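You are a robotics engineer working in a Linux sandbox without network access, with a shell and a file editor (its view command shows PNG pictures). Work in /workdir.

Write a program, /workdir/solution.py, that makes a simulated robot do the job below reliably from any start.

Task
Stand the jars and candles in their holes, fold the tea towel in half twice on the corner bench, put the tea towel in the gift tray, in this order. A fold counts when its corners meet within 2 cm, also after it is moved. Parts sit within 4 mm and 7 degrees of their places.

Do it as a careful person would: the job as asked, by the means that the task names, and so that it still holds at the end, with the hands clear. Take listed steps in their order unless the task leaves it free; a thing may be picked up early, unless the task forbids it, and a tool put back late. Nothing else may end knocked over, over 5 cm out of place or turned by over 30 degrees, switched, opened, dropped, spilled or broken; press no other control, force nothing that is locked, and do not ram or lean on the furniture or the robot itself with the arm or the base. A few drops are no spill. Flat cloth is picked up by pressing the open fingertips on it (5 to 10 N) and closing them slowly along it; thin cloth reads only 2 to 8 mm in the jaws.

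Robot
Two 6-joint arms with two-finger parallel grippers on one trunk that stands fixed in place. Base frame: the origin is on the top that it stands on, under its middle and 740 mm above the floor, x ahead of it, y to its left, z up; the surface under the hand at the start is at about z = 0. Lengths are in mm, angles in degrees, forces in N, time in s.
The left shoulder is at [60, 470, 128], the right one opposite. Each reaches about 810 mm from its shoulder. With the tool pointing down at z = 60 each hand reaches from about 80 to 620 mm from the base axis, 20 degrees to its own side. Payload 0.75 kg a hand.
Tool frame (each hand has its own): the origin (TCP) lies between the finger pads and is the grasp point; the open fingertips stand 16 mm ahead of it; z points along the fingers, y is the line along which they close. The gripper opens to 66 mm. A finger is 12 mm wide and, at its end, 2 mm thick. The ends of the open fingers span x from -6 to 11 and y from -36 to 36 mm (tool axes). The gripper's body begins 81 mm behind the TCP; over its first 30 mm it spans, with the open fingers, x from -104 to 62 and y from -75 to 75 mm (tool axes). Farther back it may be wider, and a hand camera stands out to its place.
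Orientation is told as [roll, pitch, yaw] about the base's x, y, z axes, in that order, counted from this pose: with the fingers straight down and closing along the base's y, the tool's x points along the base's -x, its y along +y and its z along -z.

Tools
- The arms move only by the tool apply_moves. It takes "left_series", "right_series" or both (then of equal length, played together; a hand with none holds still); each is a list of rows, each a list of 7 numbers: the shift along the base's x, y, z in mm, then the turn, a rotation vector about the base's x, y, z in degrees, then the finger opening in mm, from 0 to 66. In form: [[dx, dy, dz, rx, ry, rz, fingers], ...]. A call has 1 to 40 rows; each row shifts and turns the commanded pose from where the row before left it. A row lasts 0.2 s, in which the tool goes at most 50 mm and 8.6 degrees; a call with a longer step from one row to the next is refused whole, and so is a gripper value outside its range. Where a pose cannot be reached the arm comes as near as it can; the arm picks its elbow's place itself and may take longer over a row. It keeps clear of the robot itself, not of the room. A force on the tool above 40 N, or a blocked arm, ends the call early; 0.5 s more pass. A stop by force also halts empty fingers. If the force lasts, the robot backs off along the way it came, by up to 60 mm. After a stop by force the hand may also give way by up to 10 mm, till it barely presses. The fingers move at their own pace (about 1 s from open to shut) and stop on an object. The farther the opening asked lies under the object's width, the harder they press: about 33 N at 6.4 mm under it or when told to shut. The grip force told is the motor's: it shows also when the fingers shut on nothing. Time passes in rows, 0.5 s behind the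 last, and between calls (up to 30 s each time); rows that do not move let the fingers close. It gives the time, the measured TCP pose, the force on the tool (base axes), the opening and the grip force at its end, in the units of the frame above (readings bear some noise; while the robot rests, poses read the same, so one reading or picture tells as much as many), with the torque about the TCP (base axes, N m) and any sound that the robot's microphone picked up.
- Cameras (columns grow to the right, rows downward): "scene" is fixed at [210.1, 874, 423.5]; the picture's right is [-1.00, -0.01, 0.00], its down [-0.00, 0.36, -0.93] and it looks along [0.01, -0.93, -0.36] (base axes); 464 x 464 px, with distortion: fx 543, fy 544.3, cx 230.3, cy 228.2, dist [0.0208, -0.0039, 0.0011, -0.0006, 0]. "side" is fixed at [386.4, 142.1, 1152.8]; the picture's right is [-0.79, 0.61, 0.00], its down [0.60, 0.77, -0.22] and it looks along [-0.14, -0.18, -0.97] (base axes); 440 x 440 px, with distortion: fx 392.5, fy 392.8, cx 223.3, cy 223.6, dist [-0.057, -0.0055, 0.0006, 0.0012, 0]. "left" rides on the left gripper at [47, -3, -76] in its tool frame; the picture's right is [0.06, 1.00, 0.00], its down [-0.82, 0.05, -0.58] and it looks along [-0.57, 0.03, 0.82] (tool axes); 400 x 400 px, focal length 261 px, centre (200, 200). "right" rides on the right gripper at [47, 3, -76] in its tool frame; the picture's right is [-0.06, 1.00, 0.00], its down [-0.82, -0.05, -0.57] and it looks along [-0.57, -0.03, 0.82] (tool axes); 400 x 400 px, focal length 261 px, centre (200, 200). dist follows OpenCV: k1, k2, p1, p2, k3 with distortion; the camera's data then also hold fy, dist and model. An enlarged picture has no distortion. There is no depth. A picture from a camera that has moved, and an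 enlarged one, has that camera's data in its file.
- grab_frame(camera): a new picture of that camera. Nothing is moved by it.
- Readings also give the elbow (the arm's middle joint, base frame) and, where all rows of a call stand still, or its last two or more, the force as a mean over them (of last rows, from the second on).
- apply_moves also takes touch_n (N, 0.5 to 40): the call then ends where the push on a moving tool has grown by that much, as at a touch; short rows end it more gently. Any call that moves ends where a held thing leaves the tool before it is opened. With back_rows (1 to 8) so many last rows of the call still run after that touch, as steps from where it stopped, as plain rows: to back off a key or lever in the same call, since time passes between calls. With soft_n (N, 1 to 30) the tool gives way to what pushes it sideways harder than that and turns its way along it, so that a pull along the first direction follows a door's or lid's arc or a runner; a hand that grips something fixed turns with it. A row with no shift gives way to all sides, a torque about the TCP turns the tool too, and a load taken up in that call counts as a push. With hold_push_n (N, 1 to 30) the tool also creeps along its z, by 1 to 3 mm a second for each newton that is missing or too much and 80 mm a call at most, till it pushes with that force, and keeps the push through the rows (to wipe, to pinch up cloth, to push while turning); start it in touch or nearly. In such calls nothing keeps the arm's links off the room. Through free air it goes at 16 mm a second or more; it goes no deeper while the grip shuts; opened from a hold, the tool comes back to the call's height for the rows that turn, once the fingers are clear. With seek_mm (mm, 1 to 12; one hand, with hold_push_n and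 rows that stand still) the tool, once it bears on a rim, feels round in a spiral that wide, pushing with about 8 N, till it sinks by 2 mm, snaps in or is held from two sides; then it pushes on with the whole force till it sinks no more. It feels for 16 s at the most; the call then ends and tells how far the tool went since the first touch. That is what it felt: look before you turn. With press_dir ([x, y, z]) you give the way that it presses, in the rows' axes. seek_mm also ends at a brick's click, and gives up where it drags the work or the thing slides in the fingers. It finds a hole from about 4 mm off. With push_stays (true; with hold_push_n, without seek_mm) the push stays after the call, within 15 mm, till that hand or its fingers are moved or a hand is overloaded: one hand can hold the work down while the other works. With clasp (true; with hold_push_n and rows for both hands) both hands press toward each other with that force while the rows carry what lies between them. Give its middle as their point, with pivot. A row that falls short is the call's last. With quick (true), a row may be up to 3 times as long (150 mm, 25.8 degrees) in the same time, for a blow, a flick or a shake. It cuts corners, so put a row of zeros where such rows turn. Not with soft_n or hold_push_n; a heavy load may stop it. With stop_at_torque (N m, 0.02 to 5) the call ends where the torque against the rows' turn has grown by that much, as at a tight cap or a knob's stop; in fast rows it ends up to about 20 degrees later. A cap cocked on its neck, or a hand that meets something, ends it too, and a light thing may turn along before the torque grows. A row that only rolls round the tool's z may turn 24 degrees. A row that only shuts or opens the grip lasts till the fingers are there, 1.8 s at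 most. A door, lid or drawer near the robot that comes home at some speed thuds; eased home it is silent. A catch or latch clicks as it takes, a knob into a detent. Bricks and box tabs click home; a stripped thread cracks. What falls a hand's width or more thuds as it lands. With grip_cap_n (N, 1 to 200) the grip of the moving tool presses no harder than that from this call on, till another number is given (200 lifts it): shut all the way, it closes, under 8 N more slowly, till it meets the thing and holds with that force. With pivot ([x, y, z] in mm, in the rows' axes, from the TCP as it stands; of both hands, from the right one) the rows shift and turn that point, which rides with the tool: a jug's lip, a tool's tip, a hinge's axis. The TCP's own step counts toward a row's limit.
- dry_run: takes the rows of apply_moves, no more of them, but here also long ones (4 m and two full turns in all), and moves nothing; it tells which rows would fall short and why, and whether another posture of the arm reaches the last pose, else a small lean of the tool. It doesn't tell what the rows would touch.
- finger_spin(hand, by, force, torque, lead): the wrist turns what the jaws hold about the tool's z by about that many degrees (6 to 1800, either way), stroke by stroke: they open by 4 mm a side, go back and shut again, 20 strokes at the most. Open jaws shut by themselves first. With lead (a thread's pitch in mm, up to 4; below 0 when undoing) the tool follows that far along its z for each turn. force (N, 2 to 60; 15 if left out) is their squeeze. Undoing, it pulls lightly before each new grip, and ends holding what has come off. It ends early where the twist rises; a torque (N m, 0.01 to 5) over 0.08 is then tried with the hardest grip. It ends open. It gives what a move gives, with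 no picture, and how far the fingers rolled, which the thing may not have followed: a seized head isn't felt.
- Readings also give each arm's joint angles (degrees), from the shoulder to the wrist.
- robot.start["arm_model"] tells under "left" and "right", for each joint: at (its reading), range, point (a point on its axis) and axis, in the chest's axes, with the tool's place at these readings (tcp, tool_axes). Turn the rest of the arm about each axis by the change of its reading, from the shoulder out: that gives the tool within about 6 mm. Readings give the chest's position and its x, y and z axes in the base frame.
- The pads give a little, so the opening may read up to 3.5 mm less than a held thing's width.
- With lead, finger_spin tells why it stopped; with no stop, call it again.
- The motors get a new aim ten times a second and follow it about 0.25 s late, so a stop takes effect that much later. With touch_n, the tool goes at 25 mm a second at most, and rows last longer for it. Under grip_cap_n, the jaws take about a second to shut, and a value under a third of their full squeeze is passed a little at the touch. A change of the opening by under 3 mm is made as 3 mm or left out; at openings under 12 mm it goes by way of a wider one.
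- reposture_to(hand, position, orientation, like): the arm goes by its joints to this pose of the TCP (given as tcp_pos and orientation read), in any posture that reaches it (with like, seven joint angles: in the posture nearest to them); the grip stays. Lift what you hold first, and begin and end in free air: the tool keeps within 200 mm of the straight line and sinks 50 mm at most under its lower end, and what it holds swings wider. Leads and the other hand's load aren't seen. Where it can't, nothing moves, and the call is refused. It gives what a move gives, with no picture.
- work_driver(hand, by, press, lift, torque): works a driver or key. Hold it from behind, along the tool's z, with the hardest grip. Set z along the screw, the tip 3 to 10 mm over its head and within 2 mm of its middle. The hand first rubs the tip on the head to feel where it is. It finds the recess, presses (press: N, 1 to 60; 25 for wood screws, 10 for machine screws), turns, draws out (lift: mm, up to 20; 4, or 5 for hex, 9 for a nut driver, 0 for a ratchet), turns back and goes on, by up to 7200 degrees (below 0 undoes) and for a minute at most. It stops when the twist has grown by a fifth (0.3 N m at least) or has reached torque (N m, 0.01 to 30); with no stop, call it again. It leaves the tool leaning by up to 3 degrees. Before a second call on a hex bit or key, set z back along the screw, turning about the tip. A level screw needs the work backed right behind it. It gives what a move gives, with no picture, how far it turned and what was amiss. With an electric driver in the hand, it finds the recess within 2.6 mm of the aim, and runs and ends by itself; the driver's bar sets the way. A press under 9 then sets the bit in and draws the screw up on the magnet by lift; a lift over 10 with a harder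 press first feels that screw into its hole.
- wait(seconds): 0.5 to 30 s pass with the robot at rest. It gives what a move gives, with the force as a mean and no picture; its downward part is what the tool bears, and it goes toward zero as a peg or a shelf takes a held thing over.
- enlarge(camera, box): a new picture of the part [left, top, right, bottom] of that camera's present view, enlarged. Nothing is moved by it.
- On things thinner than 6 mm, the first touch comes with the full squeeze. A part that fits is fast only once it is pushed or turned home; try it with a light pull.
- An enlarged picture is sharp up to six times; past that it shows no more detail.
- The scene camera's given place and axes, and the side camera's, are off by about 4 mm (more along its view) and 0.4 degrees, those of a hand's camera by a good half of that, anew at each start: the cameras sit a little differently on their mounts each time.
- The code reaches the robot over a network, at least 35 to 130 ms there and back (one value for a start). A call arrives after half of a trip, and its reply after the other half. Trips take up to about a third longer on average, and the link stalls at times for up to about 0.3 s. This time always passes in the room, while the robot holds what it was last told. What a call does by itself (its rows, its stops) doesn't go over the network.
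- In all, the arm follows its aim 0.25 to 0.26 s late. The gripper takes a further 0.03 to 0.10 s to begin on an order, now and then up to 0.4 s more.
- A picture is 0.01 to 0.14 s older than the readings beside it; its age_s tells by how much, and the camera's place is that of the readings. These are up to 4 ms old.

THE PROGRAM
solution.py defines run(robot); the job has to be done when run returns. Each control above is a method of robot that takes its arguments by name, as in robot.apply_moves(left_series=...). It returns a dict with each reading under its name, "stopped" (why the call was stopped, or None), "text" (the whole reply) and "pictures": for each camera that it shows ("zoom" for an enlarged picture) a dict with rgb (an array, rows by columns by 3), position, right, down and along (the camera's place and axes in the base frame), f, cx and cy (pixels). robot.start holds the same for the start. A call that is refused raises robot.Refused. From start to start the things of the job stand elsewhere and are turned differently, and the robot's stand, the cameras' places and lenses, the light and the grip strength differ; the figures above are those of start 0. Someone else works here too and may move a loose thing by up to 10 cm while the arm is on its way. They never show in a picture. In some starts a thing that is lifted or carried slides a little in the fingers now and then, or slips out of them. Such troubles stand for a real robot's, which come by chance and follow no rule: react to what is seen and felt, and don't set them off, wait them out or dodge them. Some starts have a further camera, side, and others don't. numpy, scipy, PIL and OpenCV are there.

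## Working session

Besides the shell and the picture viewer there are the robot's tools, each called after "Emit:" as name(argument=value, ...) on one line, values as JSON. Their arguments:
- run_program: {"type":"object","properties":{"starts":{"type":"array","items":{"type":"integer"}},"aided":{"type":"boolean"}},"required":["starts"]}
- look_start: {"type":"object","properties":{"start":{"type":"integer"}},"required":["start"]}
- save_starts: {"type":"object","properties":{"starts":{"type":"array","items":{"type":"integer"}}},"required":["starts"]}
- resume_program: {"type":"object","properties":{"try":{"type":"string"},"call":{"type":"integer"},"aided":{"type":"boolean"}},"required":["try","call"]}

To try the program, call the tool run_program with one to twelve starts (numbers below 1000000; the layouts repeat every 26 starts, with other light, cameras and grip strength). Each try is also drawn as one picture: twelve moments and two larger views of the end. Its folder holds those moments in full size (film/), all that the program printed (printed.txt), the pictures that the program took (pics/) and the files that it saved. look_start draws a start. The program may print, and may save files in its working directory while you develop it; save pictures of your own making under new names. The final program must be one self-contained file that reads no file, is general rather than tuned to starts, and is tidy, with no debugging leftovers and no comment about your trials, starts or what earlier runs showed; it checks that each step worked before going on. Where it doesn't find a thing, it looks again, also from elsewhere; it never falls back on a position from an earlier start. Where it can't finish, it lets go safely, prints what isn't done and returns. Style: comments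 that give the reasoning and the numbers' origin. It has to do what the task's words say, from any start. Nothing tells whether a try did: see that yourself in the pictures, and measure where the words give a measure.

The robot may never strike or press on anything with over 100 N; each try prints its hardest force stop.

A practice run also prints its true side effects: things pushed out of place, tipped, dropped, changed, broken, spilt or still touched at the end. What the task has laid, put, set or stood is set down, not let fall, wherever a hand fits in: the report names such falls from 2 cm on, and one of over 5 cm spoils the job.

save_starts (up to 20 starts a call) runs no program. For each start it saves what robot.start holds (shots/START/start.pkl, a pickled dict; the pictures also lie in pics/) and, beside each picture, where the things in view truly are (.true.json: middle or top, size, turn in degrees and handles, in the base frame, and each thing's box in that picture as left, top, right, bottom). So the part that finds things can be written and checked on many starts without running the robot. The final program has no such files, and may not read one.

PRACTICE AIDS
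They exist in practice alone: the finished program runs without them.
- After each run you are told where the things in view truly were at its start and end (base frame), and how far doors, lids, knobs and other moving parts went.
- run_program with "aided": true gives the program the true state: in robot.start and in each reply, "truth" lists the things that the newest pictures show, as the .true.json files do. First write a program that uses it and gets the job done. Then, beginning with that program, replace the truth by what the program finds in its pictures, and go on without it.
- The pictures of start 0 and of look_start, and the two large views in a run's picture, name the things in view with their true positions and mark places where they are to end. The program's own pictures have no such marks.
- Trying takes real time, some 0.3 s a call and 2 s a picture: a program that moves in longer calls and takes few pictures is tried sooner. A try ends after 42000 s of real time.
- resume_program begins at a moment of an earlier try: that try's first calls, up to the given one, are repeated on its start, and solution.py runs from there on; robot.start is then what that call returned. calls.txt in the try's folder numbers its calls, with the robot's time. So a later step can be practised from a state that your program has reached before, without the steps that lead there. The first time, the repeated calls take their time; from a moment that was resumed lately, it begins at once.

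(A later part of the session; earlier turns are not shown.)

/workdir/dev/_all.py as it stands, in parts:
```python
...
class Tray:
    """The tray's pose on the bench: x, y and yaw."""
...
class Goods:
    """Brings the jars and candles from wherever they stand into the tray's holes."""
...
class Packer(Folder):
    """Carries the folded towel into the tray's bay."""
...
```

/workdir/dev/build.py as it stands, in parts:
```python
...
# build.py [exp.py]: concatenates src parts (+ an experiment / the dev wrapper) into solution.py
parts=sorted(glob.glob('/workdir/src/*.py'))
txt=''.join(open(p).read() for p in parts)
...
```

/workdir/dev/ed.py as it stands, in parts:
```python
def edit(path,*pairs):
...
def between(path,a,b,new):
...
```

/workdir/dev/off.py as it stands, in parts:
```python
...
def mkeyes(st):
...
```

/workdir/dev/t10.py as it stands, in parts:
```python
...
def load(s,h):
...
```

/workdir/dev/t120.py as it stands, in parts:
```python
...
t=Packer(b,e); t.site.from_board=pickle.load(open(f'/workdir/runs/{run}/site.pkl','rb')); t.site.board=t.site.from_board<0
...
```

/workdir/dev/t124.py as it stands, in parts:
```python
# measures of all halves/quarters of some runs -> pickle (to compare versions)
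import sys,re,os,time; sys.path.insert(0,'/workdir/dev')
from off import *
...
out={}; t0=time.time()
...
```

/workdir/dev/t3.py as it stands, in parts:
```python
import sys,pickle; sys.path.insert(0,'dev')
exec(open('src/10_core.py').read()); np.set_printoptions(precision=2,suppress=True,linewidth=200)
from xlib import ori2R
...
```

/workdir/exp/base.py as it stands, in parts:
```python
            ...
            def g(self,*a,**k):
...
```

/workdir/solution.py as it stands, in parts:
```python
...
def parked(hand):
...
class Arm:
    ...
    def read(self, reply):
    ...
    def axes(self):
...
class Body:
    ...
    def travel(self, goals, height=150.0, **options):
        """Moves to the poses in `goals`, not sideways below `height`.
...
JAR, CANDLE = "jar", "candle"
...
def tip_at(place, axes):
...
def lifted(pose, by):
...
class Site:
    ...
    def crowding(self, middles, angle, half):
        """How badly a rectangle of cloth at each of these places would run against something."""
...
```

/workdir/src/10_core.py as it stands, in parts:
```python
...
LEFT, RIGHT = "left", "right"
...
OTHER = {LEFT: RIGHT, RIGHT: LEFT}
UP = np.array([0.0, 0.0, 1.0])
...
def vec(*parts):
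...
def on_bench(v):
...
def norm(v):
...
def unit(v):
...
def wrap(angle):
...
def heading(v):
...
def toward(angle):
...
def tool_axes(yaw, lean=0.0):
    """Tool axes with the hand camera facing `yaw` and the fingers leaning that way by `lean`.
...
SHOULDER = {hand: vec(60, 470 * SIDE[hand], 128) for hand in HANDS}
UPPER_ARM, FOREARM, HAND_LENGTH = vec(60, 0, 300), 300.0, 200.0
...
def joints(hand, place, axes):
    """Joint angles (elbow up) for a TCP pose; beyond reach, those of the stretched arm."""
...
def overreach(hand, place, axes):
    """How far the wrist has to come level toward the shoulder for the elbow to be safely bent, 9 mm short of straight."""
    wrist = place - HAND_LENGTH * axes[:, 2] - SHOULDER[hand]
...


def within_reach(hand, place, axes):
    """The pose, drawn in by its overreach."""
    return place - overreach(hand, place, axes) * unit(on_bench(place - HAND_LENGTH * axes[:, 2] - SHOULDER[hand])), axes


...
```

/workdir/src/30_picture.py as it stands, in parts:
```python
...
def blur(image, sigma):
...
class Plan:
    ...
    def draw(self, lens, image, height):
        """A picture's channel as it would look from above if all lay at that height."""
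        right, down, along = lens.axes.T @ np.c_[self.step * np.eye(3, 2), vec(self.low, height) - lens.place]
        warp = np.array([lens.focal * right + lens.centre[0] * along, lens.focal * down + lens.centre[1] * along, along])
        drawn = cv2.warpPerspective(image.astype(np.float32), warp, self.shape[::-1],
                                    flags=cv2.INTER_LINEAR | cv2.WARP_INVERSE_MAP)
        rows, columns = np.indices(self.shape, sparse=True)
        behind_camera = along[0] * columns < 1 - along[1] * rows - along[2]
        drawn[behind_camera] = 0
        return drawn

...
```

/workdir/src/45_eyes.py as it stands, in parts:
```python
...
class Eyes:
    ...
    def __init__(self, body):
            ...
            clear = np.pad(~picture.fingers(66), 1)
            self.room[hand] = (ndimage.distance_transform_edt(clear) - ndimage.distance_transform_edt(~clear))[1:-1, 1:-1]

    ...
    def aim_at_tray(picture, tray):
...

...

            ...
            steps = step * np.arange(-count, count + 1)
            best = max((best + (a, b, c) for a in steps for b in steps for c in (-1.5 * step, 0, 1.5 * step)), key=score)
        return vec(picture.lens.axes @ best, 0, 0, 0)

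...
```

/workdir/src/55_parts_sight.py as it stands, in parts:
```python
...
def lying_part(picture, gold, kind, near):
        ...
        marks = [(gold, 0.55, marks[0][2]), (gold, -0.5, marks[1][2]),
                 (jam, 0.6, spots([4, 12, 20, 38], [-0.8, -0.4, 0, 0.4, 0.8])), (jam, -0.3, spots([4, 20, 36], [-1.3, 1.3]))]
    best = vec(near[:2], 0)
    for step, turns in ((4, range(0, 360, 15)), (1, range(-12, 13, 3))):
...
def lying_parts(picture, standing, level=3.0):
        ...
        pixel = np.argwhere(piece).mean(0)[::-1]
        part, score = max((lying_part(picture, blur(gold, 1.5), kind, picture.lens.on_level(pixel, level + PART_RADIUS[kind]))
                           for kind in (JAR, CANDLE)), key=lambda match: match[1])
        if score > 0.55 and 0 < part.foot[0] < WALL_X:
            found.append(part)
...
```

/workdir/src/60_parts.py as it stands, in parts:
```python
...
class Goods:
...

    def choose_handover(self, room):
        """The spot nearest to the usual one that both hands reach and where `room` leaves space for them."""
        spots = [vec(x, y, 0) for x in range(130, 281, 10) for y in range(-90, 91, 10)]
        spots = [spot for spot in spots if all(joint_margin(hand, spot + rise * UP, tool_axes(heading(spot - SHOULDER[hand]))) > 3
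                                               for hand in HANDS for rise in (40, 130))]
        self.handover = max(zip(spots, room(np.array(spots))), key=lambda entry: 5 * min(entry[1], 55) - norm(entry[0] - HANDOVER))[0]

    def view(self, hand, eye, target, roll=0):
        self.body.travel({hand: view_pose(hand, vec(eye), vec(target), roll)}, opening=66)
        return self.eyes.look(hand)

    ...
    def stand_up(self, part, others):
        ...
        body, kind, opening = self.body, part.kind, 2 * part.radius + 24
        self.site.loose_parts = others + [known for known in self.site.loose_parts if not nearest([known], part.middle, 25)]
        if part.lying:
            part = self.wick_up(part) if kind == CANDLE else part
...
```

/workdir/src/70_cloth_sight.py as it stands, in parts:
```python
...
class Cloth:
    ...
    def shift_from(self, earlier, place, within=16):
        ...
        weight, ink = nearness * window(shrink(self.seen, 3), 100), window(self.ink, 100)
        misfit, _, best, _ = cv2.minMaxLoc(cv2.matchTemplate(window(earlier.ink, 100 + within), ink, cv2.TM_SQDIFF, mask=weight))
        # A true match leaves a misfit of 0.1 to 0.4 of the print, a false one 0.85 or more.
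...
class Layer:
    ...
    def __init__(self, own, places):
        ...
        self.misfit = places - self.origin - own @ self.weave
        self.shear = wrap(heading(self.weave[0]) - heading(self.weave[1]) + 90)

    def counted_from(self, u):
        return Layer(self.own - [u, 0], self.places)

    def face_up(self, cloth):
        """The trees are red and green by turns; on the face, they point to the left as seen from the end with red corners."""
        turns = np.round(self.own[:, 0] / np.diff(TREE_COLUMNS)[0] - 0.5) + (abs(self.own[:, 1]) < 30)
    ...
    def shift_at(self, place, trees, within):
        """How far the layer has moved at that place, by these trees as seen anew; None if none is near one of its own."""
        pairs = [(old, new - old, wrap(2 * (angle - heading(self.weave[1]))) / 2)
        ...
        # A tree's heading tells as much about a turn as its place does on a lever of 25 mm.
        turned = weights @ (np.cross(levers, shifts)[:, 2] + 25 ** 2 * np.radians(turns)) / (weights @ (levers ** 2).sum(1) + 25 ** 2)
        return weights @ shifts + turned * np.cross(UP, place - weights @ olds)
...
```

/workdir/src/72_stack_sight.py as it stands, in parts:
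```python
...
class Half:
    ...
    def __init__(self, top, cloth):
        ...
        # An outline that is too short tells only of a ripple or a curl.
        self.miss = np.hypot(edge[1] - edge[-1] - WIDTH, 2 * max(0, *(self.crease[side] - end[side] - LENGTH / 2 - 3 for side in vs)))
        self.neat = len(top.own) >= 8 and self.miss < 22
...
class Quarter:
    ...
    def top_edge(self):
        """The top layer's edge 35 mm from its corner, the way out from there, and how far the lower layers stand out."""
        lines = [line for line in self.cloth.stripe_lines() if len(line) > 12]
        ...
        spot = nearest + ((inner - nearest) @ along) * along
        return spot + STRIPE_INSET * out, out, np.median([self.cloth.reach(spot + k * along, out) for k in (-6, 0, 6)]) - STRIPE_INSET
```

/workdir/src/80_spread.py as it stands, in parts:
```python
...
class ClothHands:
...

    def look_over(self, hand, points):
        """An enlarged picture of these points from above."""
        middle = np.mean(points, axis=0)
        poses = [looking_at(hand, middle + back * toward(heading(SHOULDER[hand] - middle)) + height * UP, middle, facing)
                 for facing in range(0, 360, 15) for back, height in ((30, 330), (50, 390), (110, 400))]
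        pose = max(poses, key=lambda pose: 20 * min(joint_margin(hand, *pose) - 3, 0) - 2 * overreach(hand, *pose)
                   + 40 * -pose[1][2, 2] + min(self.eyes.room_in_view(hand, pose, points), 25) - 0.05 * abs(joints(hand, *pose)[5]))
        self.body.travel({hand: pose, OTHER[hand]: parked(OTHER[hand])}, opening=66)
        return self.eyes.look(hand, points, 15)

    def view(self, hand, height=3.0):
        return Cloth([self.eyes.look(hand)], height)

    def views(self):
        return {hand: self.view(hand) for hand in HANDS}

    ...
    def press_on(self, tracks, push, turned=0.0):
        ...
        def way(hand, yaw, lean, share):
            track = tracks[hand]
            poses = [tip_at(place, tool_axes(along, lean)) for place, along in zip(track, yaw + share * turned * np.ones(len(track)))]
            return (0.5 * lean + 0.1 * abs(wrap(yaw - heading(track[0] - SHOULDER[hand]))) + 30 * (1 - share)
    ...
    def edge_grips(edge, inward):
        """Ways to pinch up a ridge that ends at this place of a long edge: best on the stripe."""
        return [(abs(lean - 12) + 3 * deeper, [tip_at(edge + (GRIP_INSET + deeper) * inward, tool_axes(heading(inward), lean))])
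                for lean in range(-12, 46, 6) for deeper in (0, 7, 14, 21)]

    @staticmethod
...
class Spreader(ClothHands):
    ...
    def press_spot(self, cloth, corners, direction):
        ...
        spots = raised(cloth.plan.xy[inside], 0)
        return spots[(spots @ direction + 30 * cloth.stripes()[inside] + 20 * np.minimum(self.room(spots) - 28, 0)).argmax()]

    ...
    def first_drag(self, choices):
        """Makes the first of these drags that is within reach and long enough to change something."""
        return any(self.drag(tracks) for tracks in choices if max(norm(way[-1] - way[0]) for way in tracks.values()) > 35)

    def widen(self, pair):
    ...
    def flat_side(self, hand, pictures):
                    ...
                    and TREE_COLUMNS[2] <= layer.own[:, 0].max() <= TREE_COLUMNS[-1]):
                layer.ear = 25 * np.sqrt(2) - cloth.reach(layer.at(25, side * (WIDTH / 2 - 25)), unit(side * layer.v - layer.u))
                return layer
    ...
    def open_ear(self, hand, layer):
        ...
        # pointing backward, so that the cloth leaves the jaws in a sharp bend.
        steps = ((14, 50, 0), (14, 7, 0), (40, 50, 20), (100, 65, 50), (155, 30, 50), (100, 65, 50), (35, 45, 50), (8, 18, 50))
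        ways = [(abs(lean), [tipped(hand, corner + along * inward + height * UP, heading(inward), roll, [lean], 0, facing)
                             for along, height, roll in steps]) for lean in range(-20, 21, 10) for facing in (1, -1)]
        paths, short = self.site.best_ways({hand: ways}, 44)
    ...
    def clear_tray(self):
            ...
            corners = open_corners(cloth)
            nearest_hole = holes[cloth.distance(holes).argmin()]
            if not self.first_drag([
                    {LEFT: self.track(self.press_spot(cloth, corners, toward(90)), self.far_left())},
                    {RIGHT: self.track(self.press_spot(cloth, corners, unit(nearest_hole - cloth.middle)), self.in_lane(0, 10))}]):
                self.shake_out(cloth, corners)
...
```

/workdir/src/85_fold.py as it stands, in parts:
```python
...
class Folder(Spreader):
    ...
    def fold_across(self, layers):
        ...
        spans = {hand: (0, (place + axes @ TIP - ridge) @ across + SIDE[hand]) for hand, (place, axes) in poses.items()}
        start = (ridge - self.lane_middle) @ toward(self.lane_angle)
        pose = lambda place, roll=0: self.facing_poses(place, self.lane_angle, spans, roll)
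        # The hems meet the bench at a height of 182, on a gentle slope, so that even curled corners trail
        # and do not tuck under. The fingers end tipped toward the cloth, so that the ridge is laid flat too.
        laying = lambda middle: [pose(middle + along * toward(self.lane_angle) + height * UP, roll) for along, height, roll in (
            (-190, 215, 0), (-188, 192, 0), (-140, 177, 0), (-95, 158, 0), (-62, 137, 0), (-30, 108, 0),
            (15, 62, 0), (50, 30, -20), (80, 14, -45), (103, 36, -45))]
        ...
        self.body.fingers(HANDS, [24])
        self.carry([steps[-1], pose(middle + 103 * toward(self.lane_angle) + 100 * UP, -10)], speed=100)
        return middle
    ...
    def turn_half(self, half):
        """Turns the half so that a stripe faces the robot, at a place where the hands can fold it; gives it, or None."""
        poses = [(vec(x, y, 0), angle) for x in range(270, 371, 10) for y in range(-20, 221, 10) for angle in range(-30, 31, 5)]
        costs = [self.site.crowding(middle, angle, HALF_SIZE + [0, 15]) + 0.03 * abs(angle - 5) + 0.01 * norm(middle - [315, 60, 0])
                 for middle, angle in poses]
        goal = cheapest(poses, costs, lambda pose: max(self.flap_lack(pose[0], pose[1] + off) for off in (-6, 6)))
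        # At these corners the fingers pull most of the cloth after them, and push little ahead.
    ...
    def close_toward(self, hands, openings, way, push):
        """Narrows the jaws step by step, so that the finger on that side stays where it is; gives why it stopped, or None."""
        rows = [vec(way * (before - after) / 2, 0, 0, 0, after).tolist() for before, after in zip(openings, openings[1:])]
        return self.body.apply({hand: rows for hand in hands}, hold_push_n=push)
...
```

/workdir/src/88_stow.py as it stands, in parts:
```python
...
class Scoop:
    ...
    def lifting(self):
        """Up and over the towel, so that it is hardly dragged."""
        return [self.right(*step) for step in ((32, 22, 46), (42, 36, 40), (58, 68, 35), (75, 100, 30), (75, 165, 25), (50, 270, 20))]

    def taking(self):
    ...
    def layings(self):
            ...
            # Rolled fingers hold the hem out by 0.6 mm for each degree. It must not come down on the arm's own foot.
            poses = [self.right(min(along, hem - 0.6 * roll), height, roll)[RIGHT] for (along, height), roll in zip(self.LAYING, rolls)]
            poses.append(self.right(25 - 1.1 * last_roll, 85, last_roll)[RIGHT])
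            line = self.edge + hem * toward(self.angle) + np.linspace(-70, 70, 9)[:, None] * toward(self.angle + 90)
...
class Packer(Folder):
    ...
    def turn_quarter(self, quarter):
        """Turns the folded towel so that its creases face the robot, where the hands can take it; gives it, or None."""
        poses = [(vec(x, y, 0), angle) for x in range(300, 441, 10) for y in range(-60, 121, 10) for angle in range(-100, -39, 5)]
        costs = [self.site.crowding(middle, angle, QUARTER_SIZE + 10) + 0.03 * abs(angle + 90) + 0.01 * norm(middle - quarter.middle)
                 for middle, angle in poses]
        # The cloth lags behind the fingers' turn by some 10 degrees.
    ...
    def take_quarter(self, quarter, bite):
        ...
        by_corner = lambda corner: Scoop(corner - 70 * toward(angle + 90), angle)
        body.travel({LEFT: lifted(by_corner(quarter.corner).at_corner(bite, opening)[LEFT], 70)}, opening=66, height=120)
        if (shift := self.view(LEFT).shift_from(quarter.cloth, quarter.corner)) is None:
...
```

```bash
cd /workdir; cat > /tmp/e.py <<'EOF'
import sys; sys.path.insert(0,'/workdir/dev')
from ed import *
S='/workdir/src/'
edit(S+'10_core.py',('''    """How far the wrist has to come level toward the shoulder for the elbow to be safely bent, 9 mm short of straight."""''','''    """How far the wrist has to come level toward the shoulder for the arm to be 9 mm short of straight."""'''),
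('''    return place - overreach(hand, place, axes) * unit(on_bench(place - HAND_LENGTH * axes[:, 2] - SHOULDER[hand])), axes''','''    outward = unit(on_bench(place - HAND_LENGTH * axes[:, 2] - SHOULDER[hand]))
    return place - overreach(hand, place, axes) * outward, axes'''))
edit(S+'30_picture.py',('''        right, down, along = lens.axes.T @ np.c_[self.step * np.eye(3, 2), vec(self.low, height) - lens.place]
        warp = np.array([lens.focal * right + lens.centre[0] * along, lens.focal * down + lens.centre[1] * along, along])
''','''        seen = lens.axes.T @ np.c_[self.step * np.eye(3, 2), vec(self.low, height) - lens.place]
        warp = np.c_[lens.focal * np.eye(3, 2), vec(lens.centre, 1)] @ seen
'''),('''        behind_camera = along[0] * columns < 1 - along[1] * rows - along[2]
''','''        behind_camera = seen[2, 0] * columns < 1 - seen[2, 1] * rows - seen[2, 2]
'''))
edit(S+'45_eyes.py',('''            self.room[hand] = (ndimage.distance_transform_edt(clear) - ndimage.distance_transform_edt(~clear))[1:-1, 1:-1]''','''            self.room[hand] = (distance_to(~clear) - distance_to(clear))[1:-1, 1:-1]'''),
('''            best = max((best + (a, b, c) for a in steps for b in steps for c in (-1.5 * step, 0, 1.5 * step)), key=score)''','''            best = max((best + change for change in product(steps, steps, (-1.5 * step, 0, 1.5 * step))), key=score)'''))
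edit(S+'55_parts_sight.py',('''                 (jam, 0.6, spots([4, 12, 20, 38], [-0.8, -0.4, 0, 0.4, 0.8])), (jam, -0.3, spots([4, 20, 36], [-1.3, 1.3]))]''','''                 (jam, 0.6, spots([4, 12, 20, 38], [-0.8, -0.4, 0, 0.4, 0.8])),
                 (jam, -0.3, spots([4, 20, 36], [-1.3, 1.3]))]'''),
('''        part, score = max((lying_part(picture, blur(gold, 1.5), kind, picture.lens.on_level(pixel, level + PART_RADIUS[kind]))
                           for kind in (JAR, CANDLE)), key=lambda match: match[1])
''','''        matches = [lying_part(picture, blur(gold, 1.5), kind, picture.lens.on_level(pixel, level + radius))
                   for kind, radius in PART_RADIUS.items()]
        part, score = max(matches, key=lambda match: match[1])
'''))
between(S+'60_parts.py','    def choose_handover(self','    def view(self','''    def choose_handover(self, room):
        """The spot nearest to the usual one that both hands reach and where `room` leaves space for them."""
        def both_reach(spot):
            return all(joint_margin(hand, spot + rise * UP, tool_axes(heading(spot - SHOULDER[hand]))) > 3
                       for hand in HANDS for rise in (40, 130))

        spots = np.array(list(filter(both_reach, Plan((130, -90), (281, 91), 10).points(0).reshape(-1, 3))))
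        self.handover = spots[(5 * np.minimum(room(spots), 55) - np.linalg.norm(spots - HANDOVER, axis=1)).argmax()]

''')
edit(S+'60_parts.py',('''        self.site.loose_parts = others + [known for known in self.site.loose_parts if not nearest([known], part.middle, 25)]''','''        self.site.loose_parts = others + [known for known in self.site.loose_parts
                                          if not nearest([known], part.middle, 25)]'''))
edit(S+'70_cloth_sight.py',('''        misfit, _, best, _ = cv2.minMaxLoc(cv2.matchTemplate(window(earlier.ink, 100 + within), ink, cv2.TM_SQDIFF, mask=weight))''','''        misfits = cv2.matchTemplate(window(earlier.ink, 100 + within), ink, cv2.TM_SQDIFF, mask=weight)
        misfit, _, best, _ = cv2.minMaxLoc(misfits)'''),
('''        """The trees are red and green by turns; on the face, they point to the left as seen from the end with red corners."""''','''        """The trees are red and green by turns. On the face they point left, seen from the end with red corners."""'''),
('''        """How far the layer has moved at that place, by these trees as seen anew; None if none is near one of its own."""''','''        """How far the layer has moved at that place, by these trees as seen anew; None if none is its own."""'''),
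('''        turned = weights @ (np.cross(levers, shifts)[:, 2] + 25 ** 2 * np.radians(turns)) / (weights @ (levers ** 2).sum(1) + 25 ** 2)''','''        moments = np.cross(levers, shifts)[:, 2] + 25 ** 2 * np.radians(turns)
        turned = weights @ moments / (weights @ (levers ** 2).sum(1) + 25 ** 2)'''),
('''        self.shear = wrap(heading(self.weave[0]) - heading(self.weave[1]) + 90)
''','''        self.shear = wrap(heading(self.weave[0]) - heading(self.weave[1]) + 90)
        # How much of a corner at u = 0 is missing from the outline, once that has been measured.
        self.ear = 0.0
'''))
edit(S+'72_stack_sight.py',('''        self.miss = np.hypot(edge[1] - edge[-1] - WIDTH, 2 * max(0, *(self.crease[side] - end[side] - LENGTH / 2 - 3 for side in vs)))''','''        too_long = max(self.crease[side] - end[side] for side in vs) - LENGTH / 2 - 3
        self.miss = np.hypot(edge[1] - edge[-1] - WIDTH, 2 * max(too_long, 0))'''),
('''        """The top layer's edge 35 mm from its corner, the way out from there, and how far the lower layers stand out."""''','''        """The top layer's edge 35 mm from its corner, the way out from there, and how far lower layers stand out."""'''),
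('''        return spot + STRIPE_INSET * out, out, np.median([self.cloth.reach(spot + k * along, out) for k in (-6, 0, 6)]) - STRIPE_INSET''','''        hem = np.median([self.cloth.reach(spot + aside * along, out) for aside in (-6, 0, 6)])
        return spot + STRIPE_INSET * out, out, hem - STRIPE_INSET'''))
between(S+'80_spread.py','    def look_over(self','    def view(self','''    def look_over(self, hand, points):
        """An enlarged picture of these points from above."""
        def score(pose):
            steepness, in_view = -pose[1][2, 2], self.eyes.room_in_view(hand, pose, points)
            return (20 * min(joint_margin(hand, *pose) - 3, 0) - 2 * overreach(hand, *pose)
                    + 40 * steepness + min(in_view, 25) - 0.05 * abs(joints(hand, *pose)[5]))

        middle = np.mean(points, axis=0)
        homeward = toward(heading(SHOULDER[hand] - middle))
        poses = [looking_at(hand, middle + back * homeward + height * UP, middle, facing)
                 for facing in range(0, 360, 15) for back, height in ((30, 330), (50, 390), (110, 400))]
        self.body.travel({hand: max(poses, key=score), OTHER[hand]: parked(OTHER[hand])}, opening=66)
        return self.eyes.look(hand, points, 15)

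''')
edit(S+'80_spread.py',('''            poses = [tip_at(place, tool_axes(along, lean)) for place, along in zip(track, yaw + share * turned * np.ones(len(track)))]''','''            yaws = yaw + share * turned * np.ones(len(track))
            poses = [tip_at(place, tool_axes(along, lean)) for place, along in zip(track, yaws)]'''),
('''        return [(abs(lean - 12) + 3 * deeper, [tip_at(edge + (GRIP_INSET + deeper) * inward, tool_axes(heading(inward), lean))])
''','''        return [(abs(lean - 12) + 3 * deeper,
                 [tip_at(edge + (GRIP_INSET + deeper) * inward, tool_axes(heading(inward), lean))])
'''),
('''        return spots[(spots @ direction + 30 * cloth.stripes()[inside] + 20 * np.minimum(self.room(spots) - 28, 0)).argmax()]''','''        merits = spots @ direction + 30 * cloth.stripes()[inside] + 20 * np.minimum(self.room(spots) - 28, 0)
        return spots[merits.argmax()]'''),
('''        return any(self.drag(tracks) for tracks in choices if max(norm(way[-1] - way[0]) for way in tracks.values()) > 35)''','''        return any(self.drag(tracks) for tracks in choices
                   if max(norm(way[-1] - way[0]) for way in tracks.values()) > 35)'''),
('''                layer.ear = 25 * np.sqrt(2) - cloth.reach(layer.at(25, side * (WIDTH / 2 - 25)), unit(side * layer.v - layer.u))''','''                to_corner = cloth.reach(layer.at(25, side * (WIDTH / 2 - 25)), unit(side * layer.v - layer.u))
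                layer.ear = 25 * np.sqrt(2) - to_corner'''),
('''        steps = ((14, 50, 0), (14, 7, 0), (40, 50, 20), (100, 65, 50), (155, 30, 50), (100, 65, 50), (35, 45, 50), (8, 18, 50))
        ways = [(abs(lean), [tipped(hand, corner + along * inward + height * UP, heading(inward), roll, [lean], 0, facing)
                             for along, height, roll in steps]) for lean in range(-20, 21, 10) for facing in (1, -1)]''','''        steps = [(corner + along * inward + height * UP, roll) for along, height, roll in (
            (14, 50, 0), (14, 7, 0), (40, 50, 20), (100, 65, 50),
            (155, 30, 50), (100, 65, 50), (35, 45, 50), (8, 18, 50))]
        ways = [(abs(lean), [tipped(hand, place, heading(inward), roll, [lean], 0, facing) for place, roll in steps])
                for lean in range(-20, 21, 10) for facing in (1, -1)]'''),
('''            nearest_hole = holes[cloth.distance(holes).argmin()]
''','''            to_holes = unit(holes[cloth.distance(holes).argmin()] - cloth.middle)
'''),('unit(nearest_hole - cloth.middle)','to_holes'))
edit(S+'85_fold.py',('''        laying = lambda middle: [pose(middle + along * toward(self.lane_angle) + height * UP, roll) for along, height, roll in (
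''','''        laying = lambda middle: [pose(middle + along * ahead + height * UP, roll) for along, height, roll in (
'''),
('''        start = (ridge - self.lane_middle) @ toward(self.lane_angle)
''','''        ahead = toward(self.lane_angle)
        start = (ridge - self.lane_middle) @ ahead
'''),('103 * toward(self.lane_angle) + 100','103 * ahead + 100'),
('''        """Turns the half so that a stripe faces the robot, at a place where the hands can fold it; gives it, or None."""
        poses = [(vec(x, y, 0), angle) for x in range(270, 371, 10) for y in range(-20, 221, 10) for angle in range(-30, 31, 5)]
        costs = [self.site.crowding(middle, angle, HALF_SIZE + [0, 15]) + 0.03 * abs(angle - 5) + 0.01 * norm(middle - [315, 60, 0])
                 for middle, angle in poses]''','''        """Turns the half so that a stripe faces the robot, where the hands can fold it; gives it, or None."""
        poses = [(vec(x, y, 0), angle)
                 for x in range(270, 371, 10) for y in range(-20, 221, 10) for angle in range(-30, 31, 5)]
        costs = [self.site.crowding(middle, angle, HALF_SIZE + [0, 15])
                 + 0.03 * abs(angle - 5) + 0.01 * norm(middle - [315, 60, 0]) for middle, angle in poses]'''),
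('''        """Narrows the jaws step by step, so that the finger on that side stays where it is; gives why it stopped, or None."""
        rows = [vec(way * (before - after) / 2, 0, 0, 0, after).tolist() for before, after in zip(openings, openings[1:])]''','''        """Narrows the jaws step by step, so that the finger on that side stays put; gives why it stopped, or None."""
        rows = [vec(way * (before - after) / 2, 0, 0, 0, after).tolist()
                for before, after in zip(openings, openings[1:])]'''))
edit(S+'88_stow.py',('''        return [self.right(*step) for step in ((32, 22, 46), (42, 36, 40), (58, 68, 35), (75, 100, 30), (75, 165, 25), (50, 270, 20))]''','''        return [self.right(*step) for step in (
            (32, 22, 46), (42, 36, 40), (58, 68, 35), (75, 100, 30), (75, 165, 25), (50, 270, 20))]'''),
('''            poses = [self.right(min(along, hem - 0.6 * roll), height, roll)[RIGHT] for (along, height), roll in zip(self.LAYING, rolls)]''','''            poses = [self.right(min(along, hem - 0.6 * roll), height, roll)[RIGHT]
                     for (along, height), roll in zip(self.LAYING, rolls)]'''),
('''        poses = [(vec(x, y, 0), angle) for x in range(300, 441, 10) for y in range(-60, 121, 10) for angle in range(-100, -39, 5)]
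        costs = [self.site.crowding(middle, angle, QUARTER_SIZE + 10) + 0.03 * abs(angle + 90) + 0.01 * norm(middle - quarter.middle)
                 for middle, angle in poses]''','''        poses = [(vec(x, y, 0), angle)
                 for x in range(300, 441, 10) for y in range(-60, 121, 10) for angle in range(-100, -39, 5)]
        costs = [self.site.crowding(middle, angle, QUARTER_SIZE + 10)
                 + 0.03 * abs(angle + 90) + 0.01 * norm(middle - quarter.middle) for middle, angle in poses]'''),
('''        body.travel({LEFT: lifted(by_corner(quarter.corner).at_corner(bite, opening)[LEFT], 70)}, opening=66, height=120)''','''        above = lifted(by_corner(quarter.corner).at_corner(bite, opening)[LEFT], 70)
        body.travel({LEFT: above}, opening=66, height=120)'''))
s=open(S+'10_core.py').read()
if not s.startswith('"""'):
    open(S+'10_core.py','w').write('''"""Packs the gift tray: jars and candles into their holes, then the tea towel, folded twice, into its bay.

All is found by the two hand cameras. The arms are soft and misread their own poses, so views of
the tray, whose shape is known, first tell how they err. The parts go from the board to the tray
from hand to hand. The towel is spread out, folded twice and carried over; it is measured after
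each step, and is spread out anew if a fold is spoilt.
"""

'''+s)
EOF
python3 /tmp/e.py; awk 'length>120{print substr(FILENAME,5,2)":"FNR":"$0}' src/*.py; cat dev/build.py; python3 dev/t120.py | tail -4; python3 dev/t124.py /tmp/m2.pkl 162;  python3 - <<'EOF'
import pickle,numpy as np
a,b=(pickle.load(open(f'/tmp/m{i}.pkl','rb')) for i in (2,1))
for k in a:
    if (a[k] is None)!=(b[k] is None) or a[k] and np.abs(np.array(a[k],float)-np.array(b[k],float)).max()>0.3: print(k,np.round(a[k],1),np.round(b[k],1))
EOF
python3 dev/build.py; cat > dev/lint.py <<'EOF'
import ast,builtins,re,symtable
src=open('/workdir/solution.py').read(); tree=ast.parse(src)
top=symtable.symtable(src,'s','exec'); G={s.get_name() for s in top.get_symbols() if s.is_assigned() or s.is_imported() or s.is_namespace()}|set(dir(builtins))
def walk(t):
    for s in t.get_symbols():
        if s.is_global() and s.is_referenced() and s.get_name() not in G: print('undefined',s.get_name(),t.get_name(),t.get_lineno())
    for c in t.get_children(): walk(c)
walk(top)
names=[n.name for n in ast.walk(tree) if isinstance(n,(ast.FunctionDef,ast.ClassDef))]+[s.get_name() for s in top.get_symbols() if s.is_assigned() or s.is_imported()]
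names+=[n.attr for n in ast.walk(tree) if isinstance(n,ast.Attribute) and isinstance(n.ctx,ast.Store)]
loads={n.attr for n in ast.walk(tree) if isinstance(n,ast.Attribute) and isinstance(n.ctx,ast.Load)}|{n.id for n in ast.walk(tree) if isinstance(n,ast.Name) and isinstance(n.ctx,ast.Load)}
print('unused',sorted({n for n in names if n not in loads}))
for f in ast.walk(tree):
    if isinstance(f,ast.FunctionDef):
        st={n.id for n in ast.walk(f) if isinstance(n,ast.Name) and isinstance(n.ctx,ast.Store)}|{a.arg for a in f.args.args}; ld={n.id for n in ast.walk(f) if isinstance(n,ast.Name) and isinstance(n.ctx,ast.Load)}
        if st-ld-{'_'}: print('unused local',f.name,st-ld-{'_'})
EOF
python3 dev/lint.py; wc solution.py
```

```text
import sys,glob
# build.py [exp.py]: concatenates src parts (+ an experiment / the dev wrapper) into solution.py
parts=sorted(glob.glob('/workdir/src/*.py'))
txt=''.join(open(p).read() for p in parts)
for a in sys.argv[1:]:
    txt+="\n\nimport sys; sys.path.insert(0,'/workdir/dev')\nfrom devlib import *\n"+open(a).read()
if len(sys.argv)>1: txt+='''
_run=run
def run(robot):
    try: _run(robot)
    except Exception:
        import traceback; open('notes.txt','a').write('CRASH '+traceback.format_exc()[-900:]); print('crash')
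'''
open('/workdir/solution.py','w').write(txt)
compile(txt,'solution.py','exec')
198.3647830118164
widen Stop() 0.3170738220214844
hang Stop() 0.04581570625305176
pull False
78 14.72087025642395 216
unused ['__init__', 'least_squares', 'linear_sum_assignment']
unused local in_hand {'self'}
unused local shifts_seen {'self'}
unused local facing_poses {'self'}
  3161  20580 164071 solution.py
```

```bash
cd /workdir; sed -i '/^from scipy.optimize import/d' src/10_core.py; python3 dev/build.py; python3 dev/lint.py; python3 dev/t127.py | tail -8; grep -n "least_squares\|linear_sum" dev/devlib.py exp/base.py | head -3; cat > /tmp/t.py <<'EOF'
import sys; sys.path.insert(0,'/workdir/dev')
from off import *
b,e=mkeyes(0); e.survey.tray=Tray((350,-350,90)); t=Packer(b,e); g=Goods(b,e,t.site); g.choose_handover(t.room); print(g.handover); t.choose_lane(); print(t.lane_middle,t.lane_angle)
b.apply=lambda rows:print(rows); t.lift_off([LEFT],30)
EOF
python3 /tmp/t.py; cp -r src src_bak_163
```

```text
unused ['__init__']
unused local in_hand {'self'}
unused local shifts_seen {'self'}
unused local facing_poses {'self'}
(130, 0) right 50 clear 19 | lean right -180 clear 48 margin 33 route 65
(170, 40) right 80 clear 46 | lean right -167 clear 84 margin 18 route 107
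(325, -365, 107) [(11, 3), (28, 4), (30, 2), (39, 4)]
(394, -377, 329) [(43, 13), (43, 13), (49, 6), (49, 6)]
(350, -330, 180) [(49, 17), (47, 11), (54, 5), (54, 5)]
(380, -350, 50) [(45, 17), (41, 11), (48, 4), (48, 4)]
(330, -300, -122) [(39, 14), (39, 14), (54, 3), (54, 3)]
(390, -350, 88) [(49, 16), (41, 16), (40, 9), (40, 9)]
[170.  40.   0.]
[320.  20.   0.] 0
{'left': [[0.0, 0.0, 20.0, 0.0, 0.0, 0.0, 66.0], [0.0, 0.0, 15.0, 0.0, 0.0, 0.0, 66.0], [0.0, 0.0, 7.5, 0.0, 0.0, 0.0, 66.0], [0.0, 0.0, 7.5, 0.0, 0.0, 0.0, 66.0]]}
```

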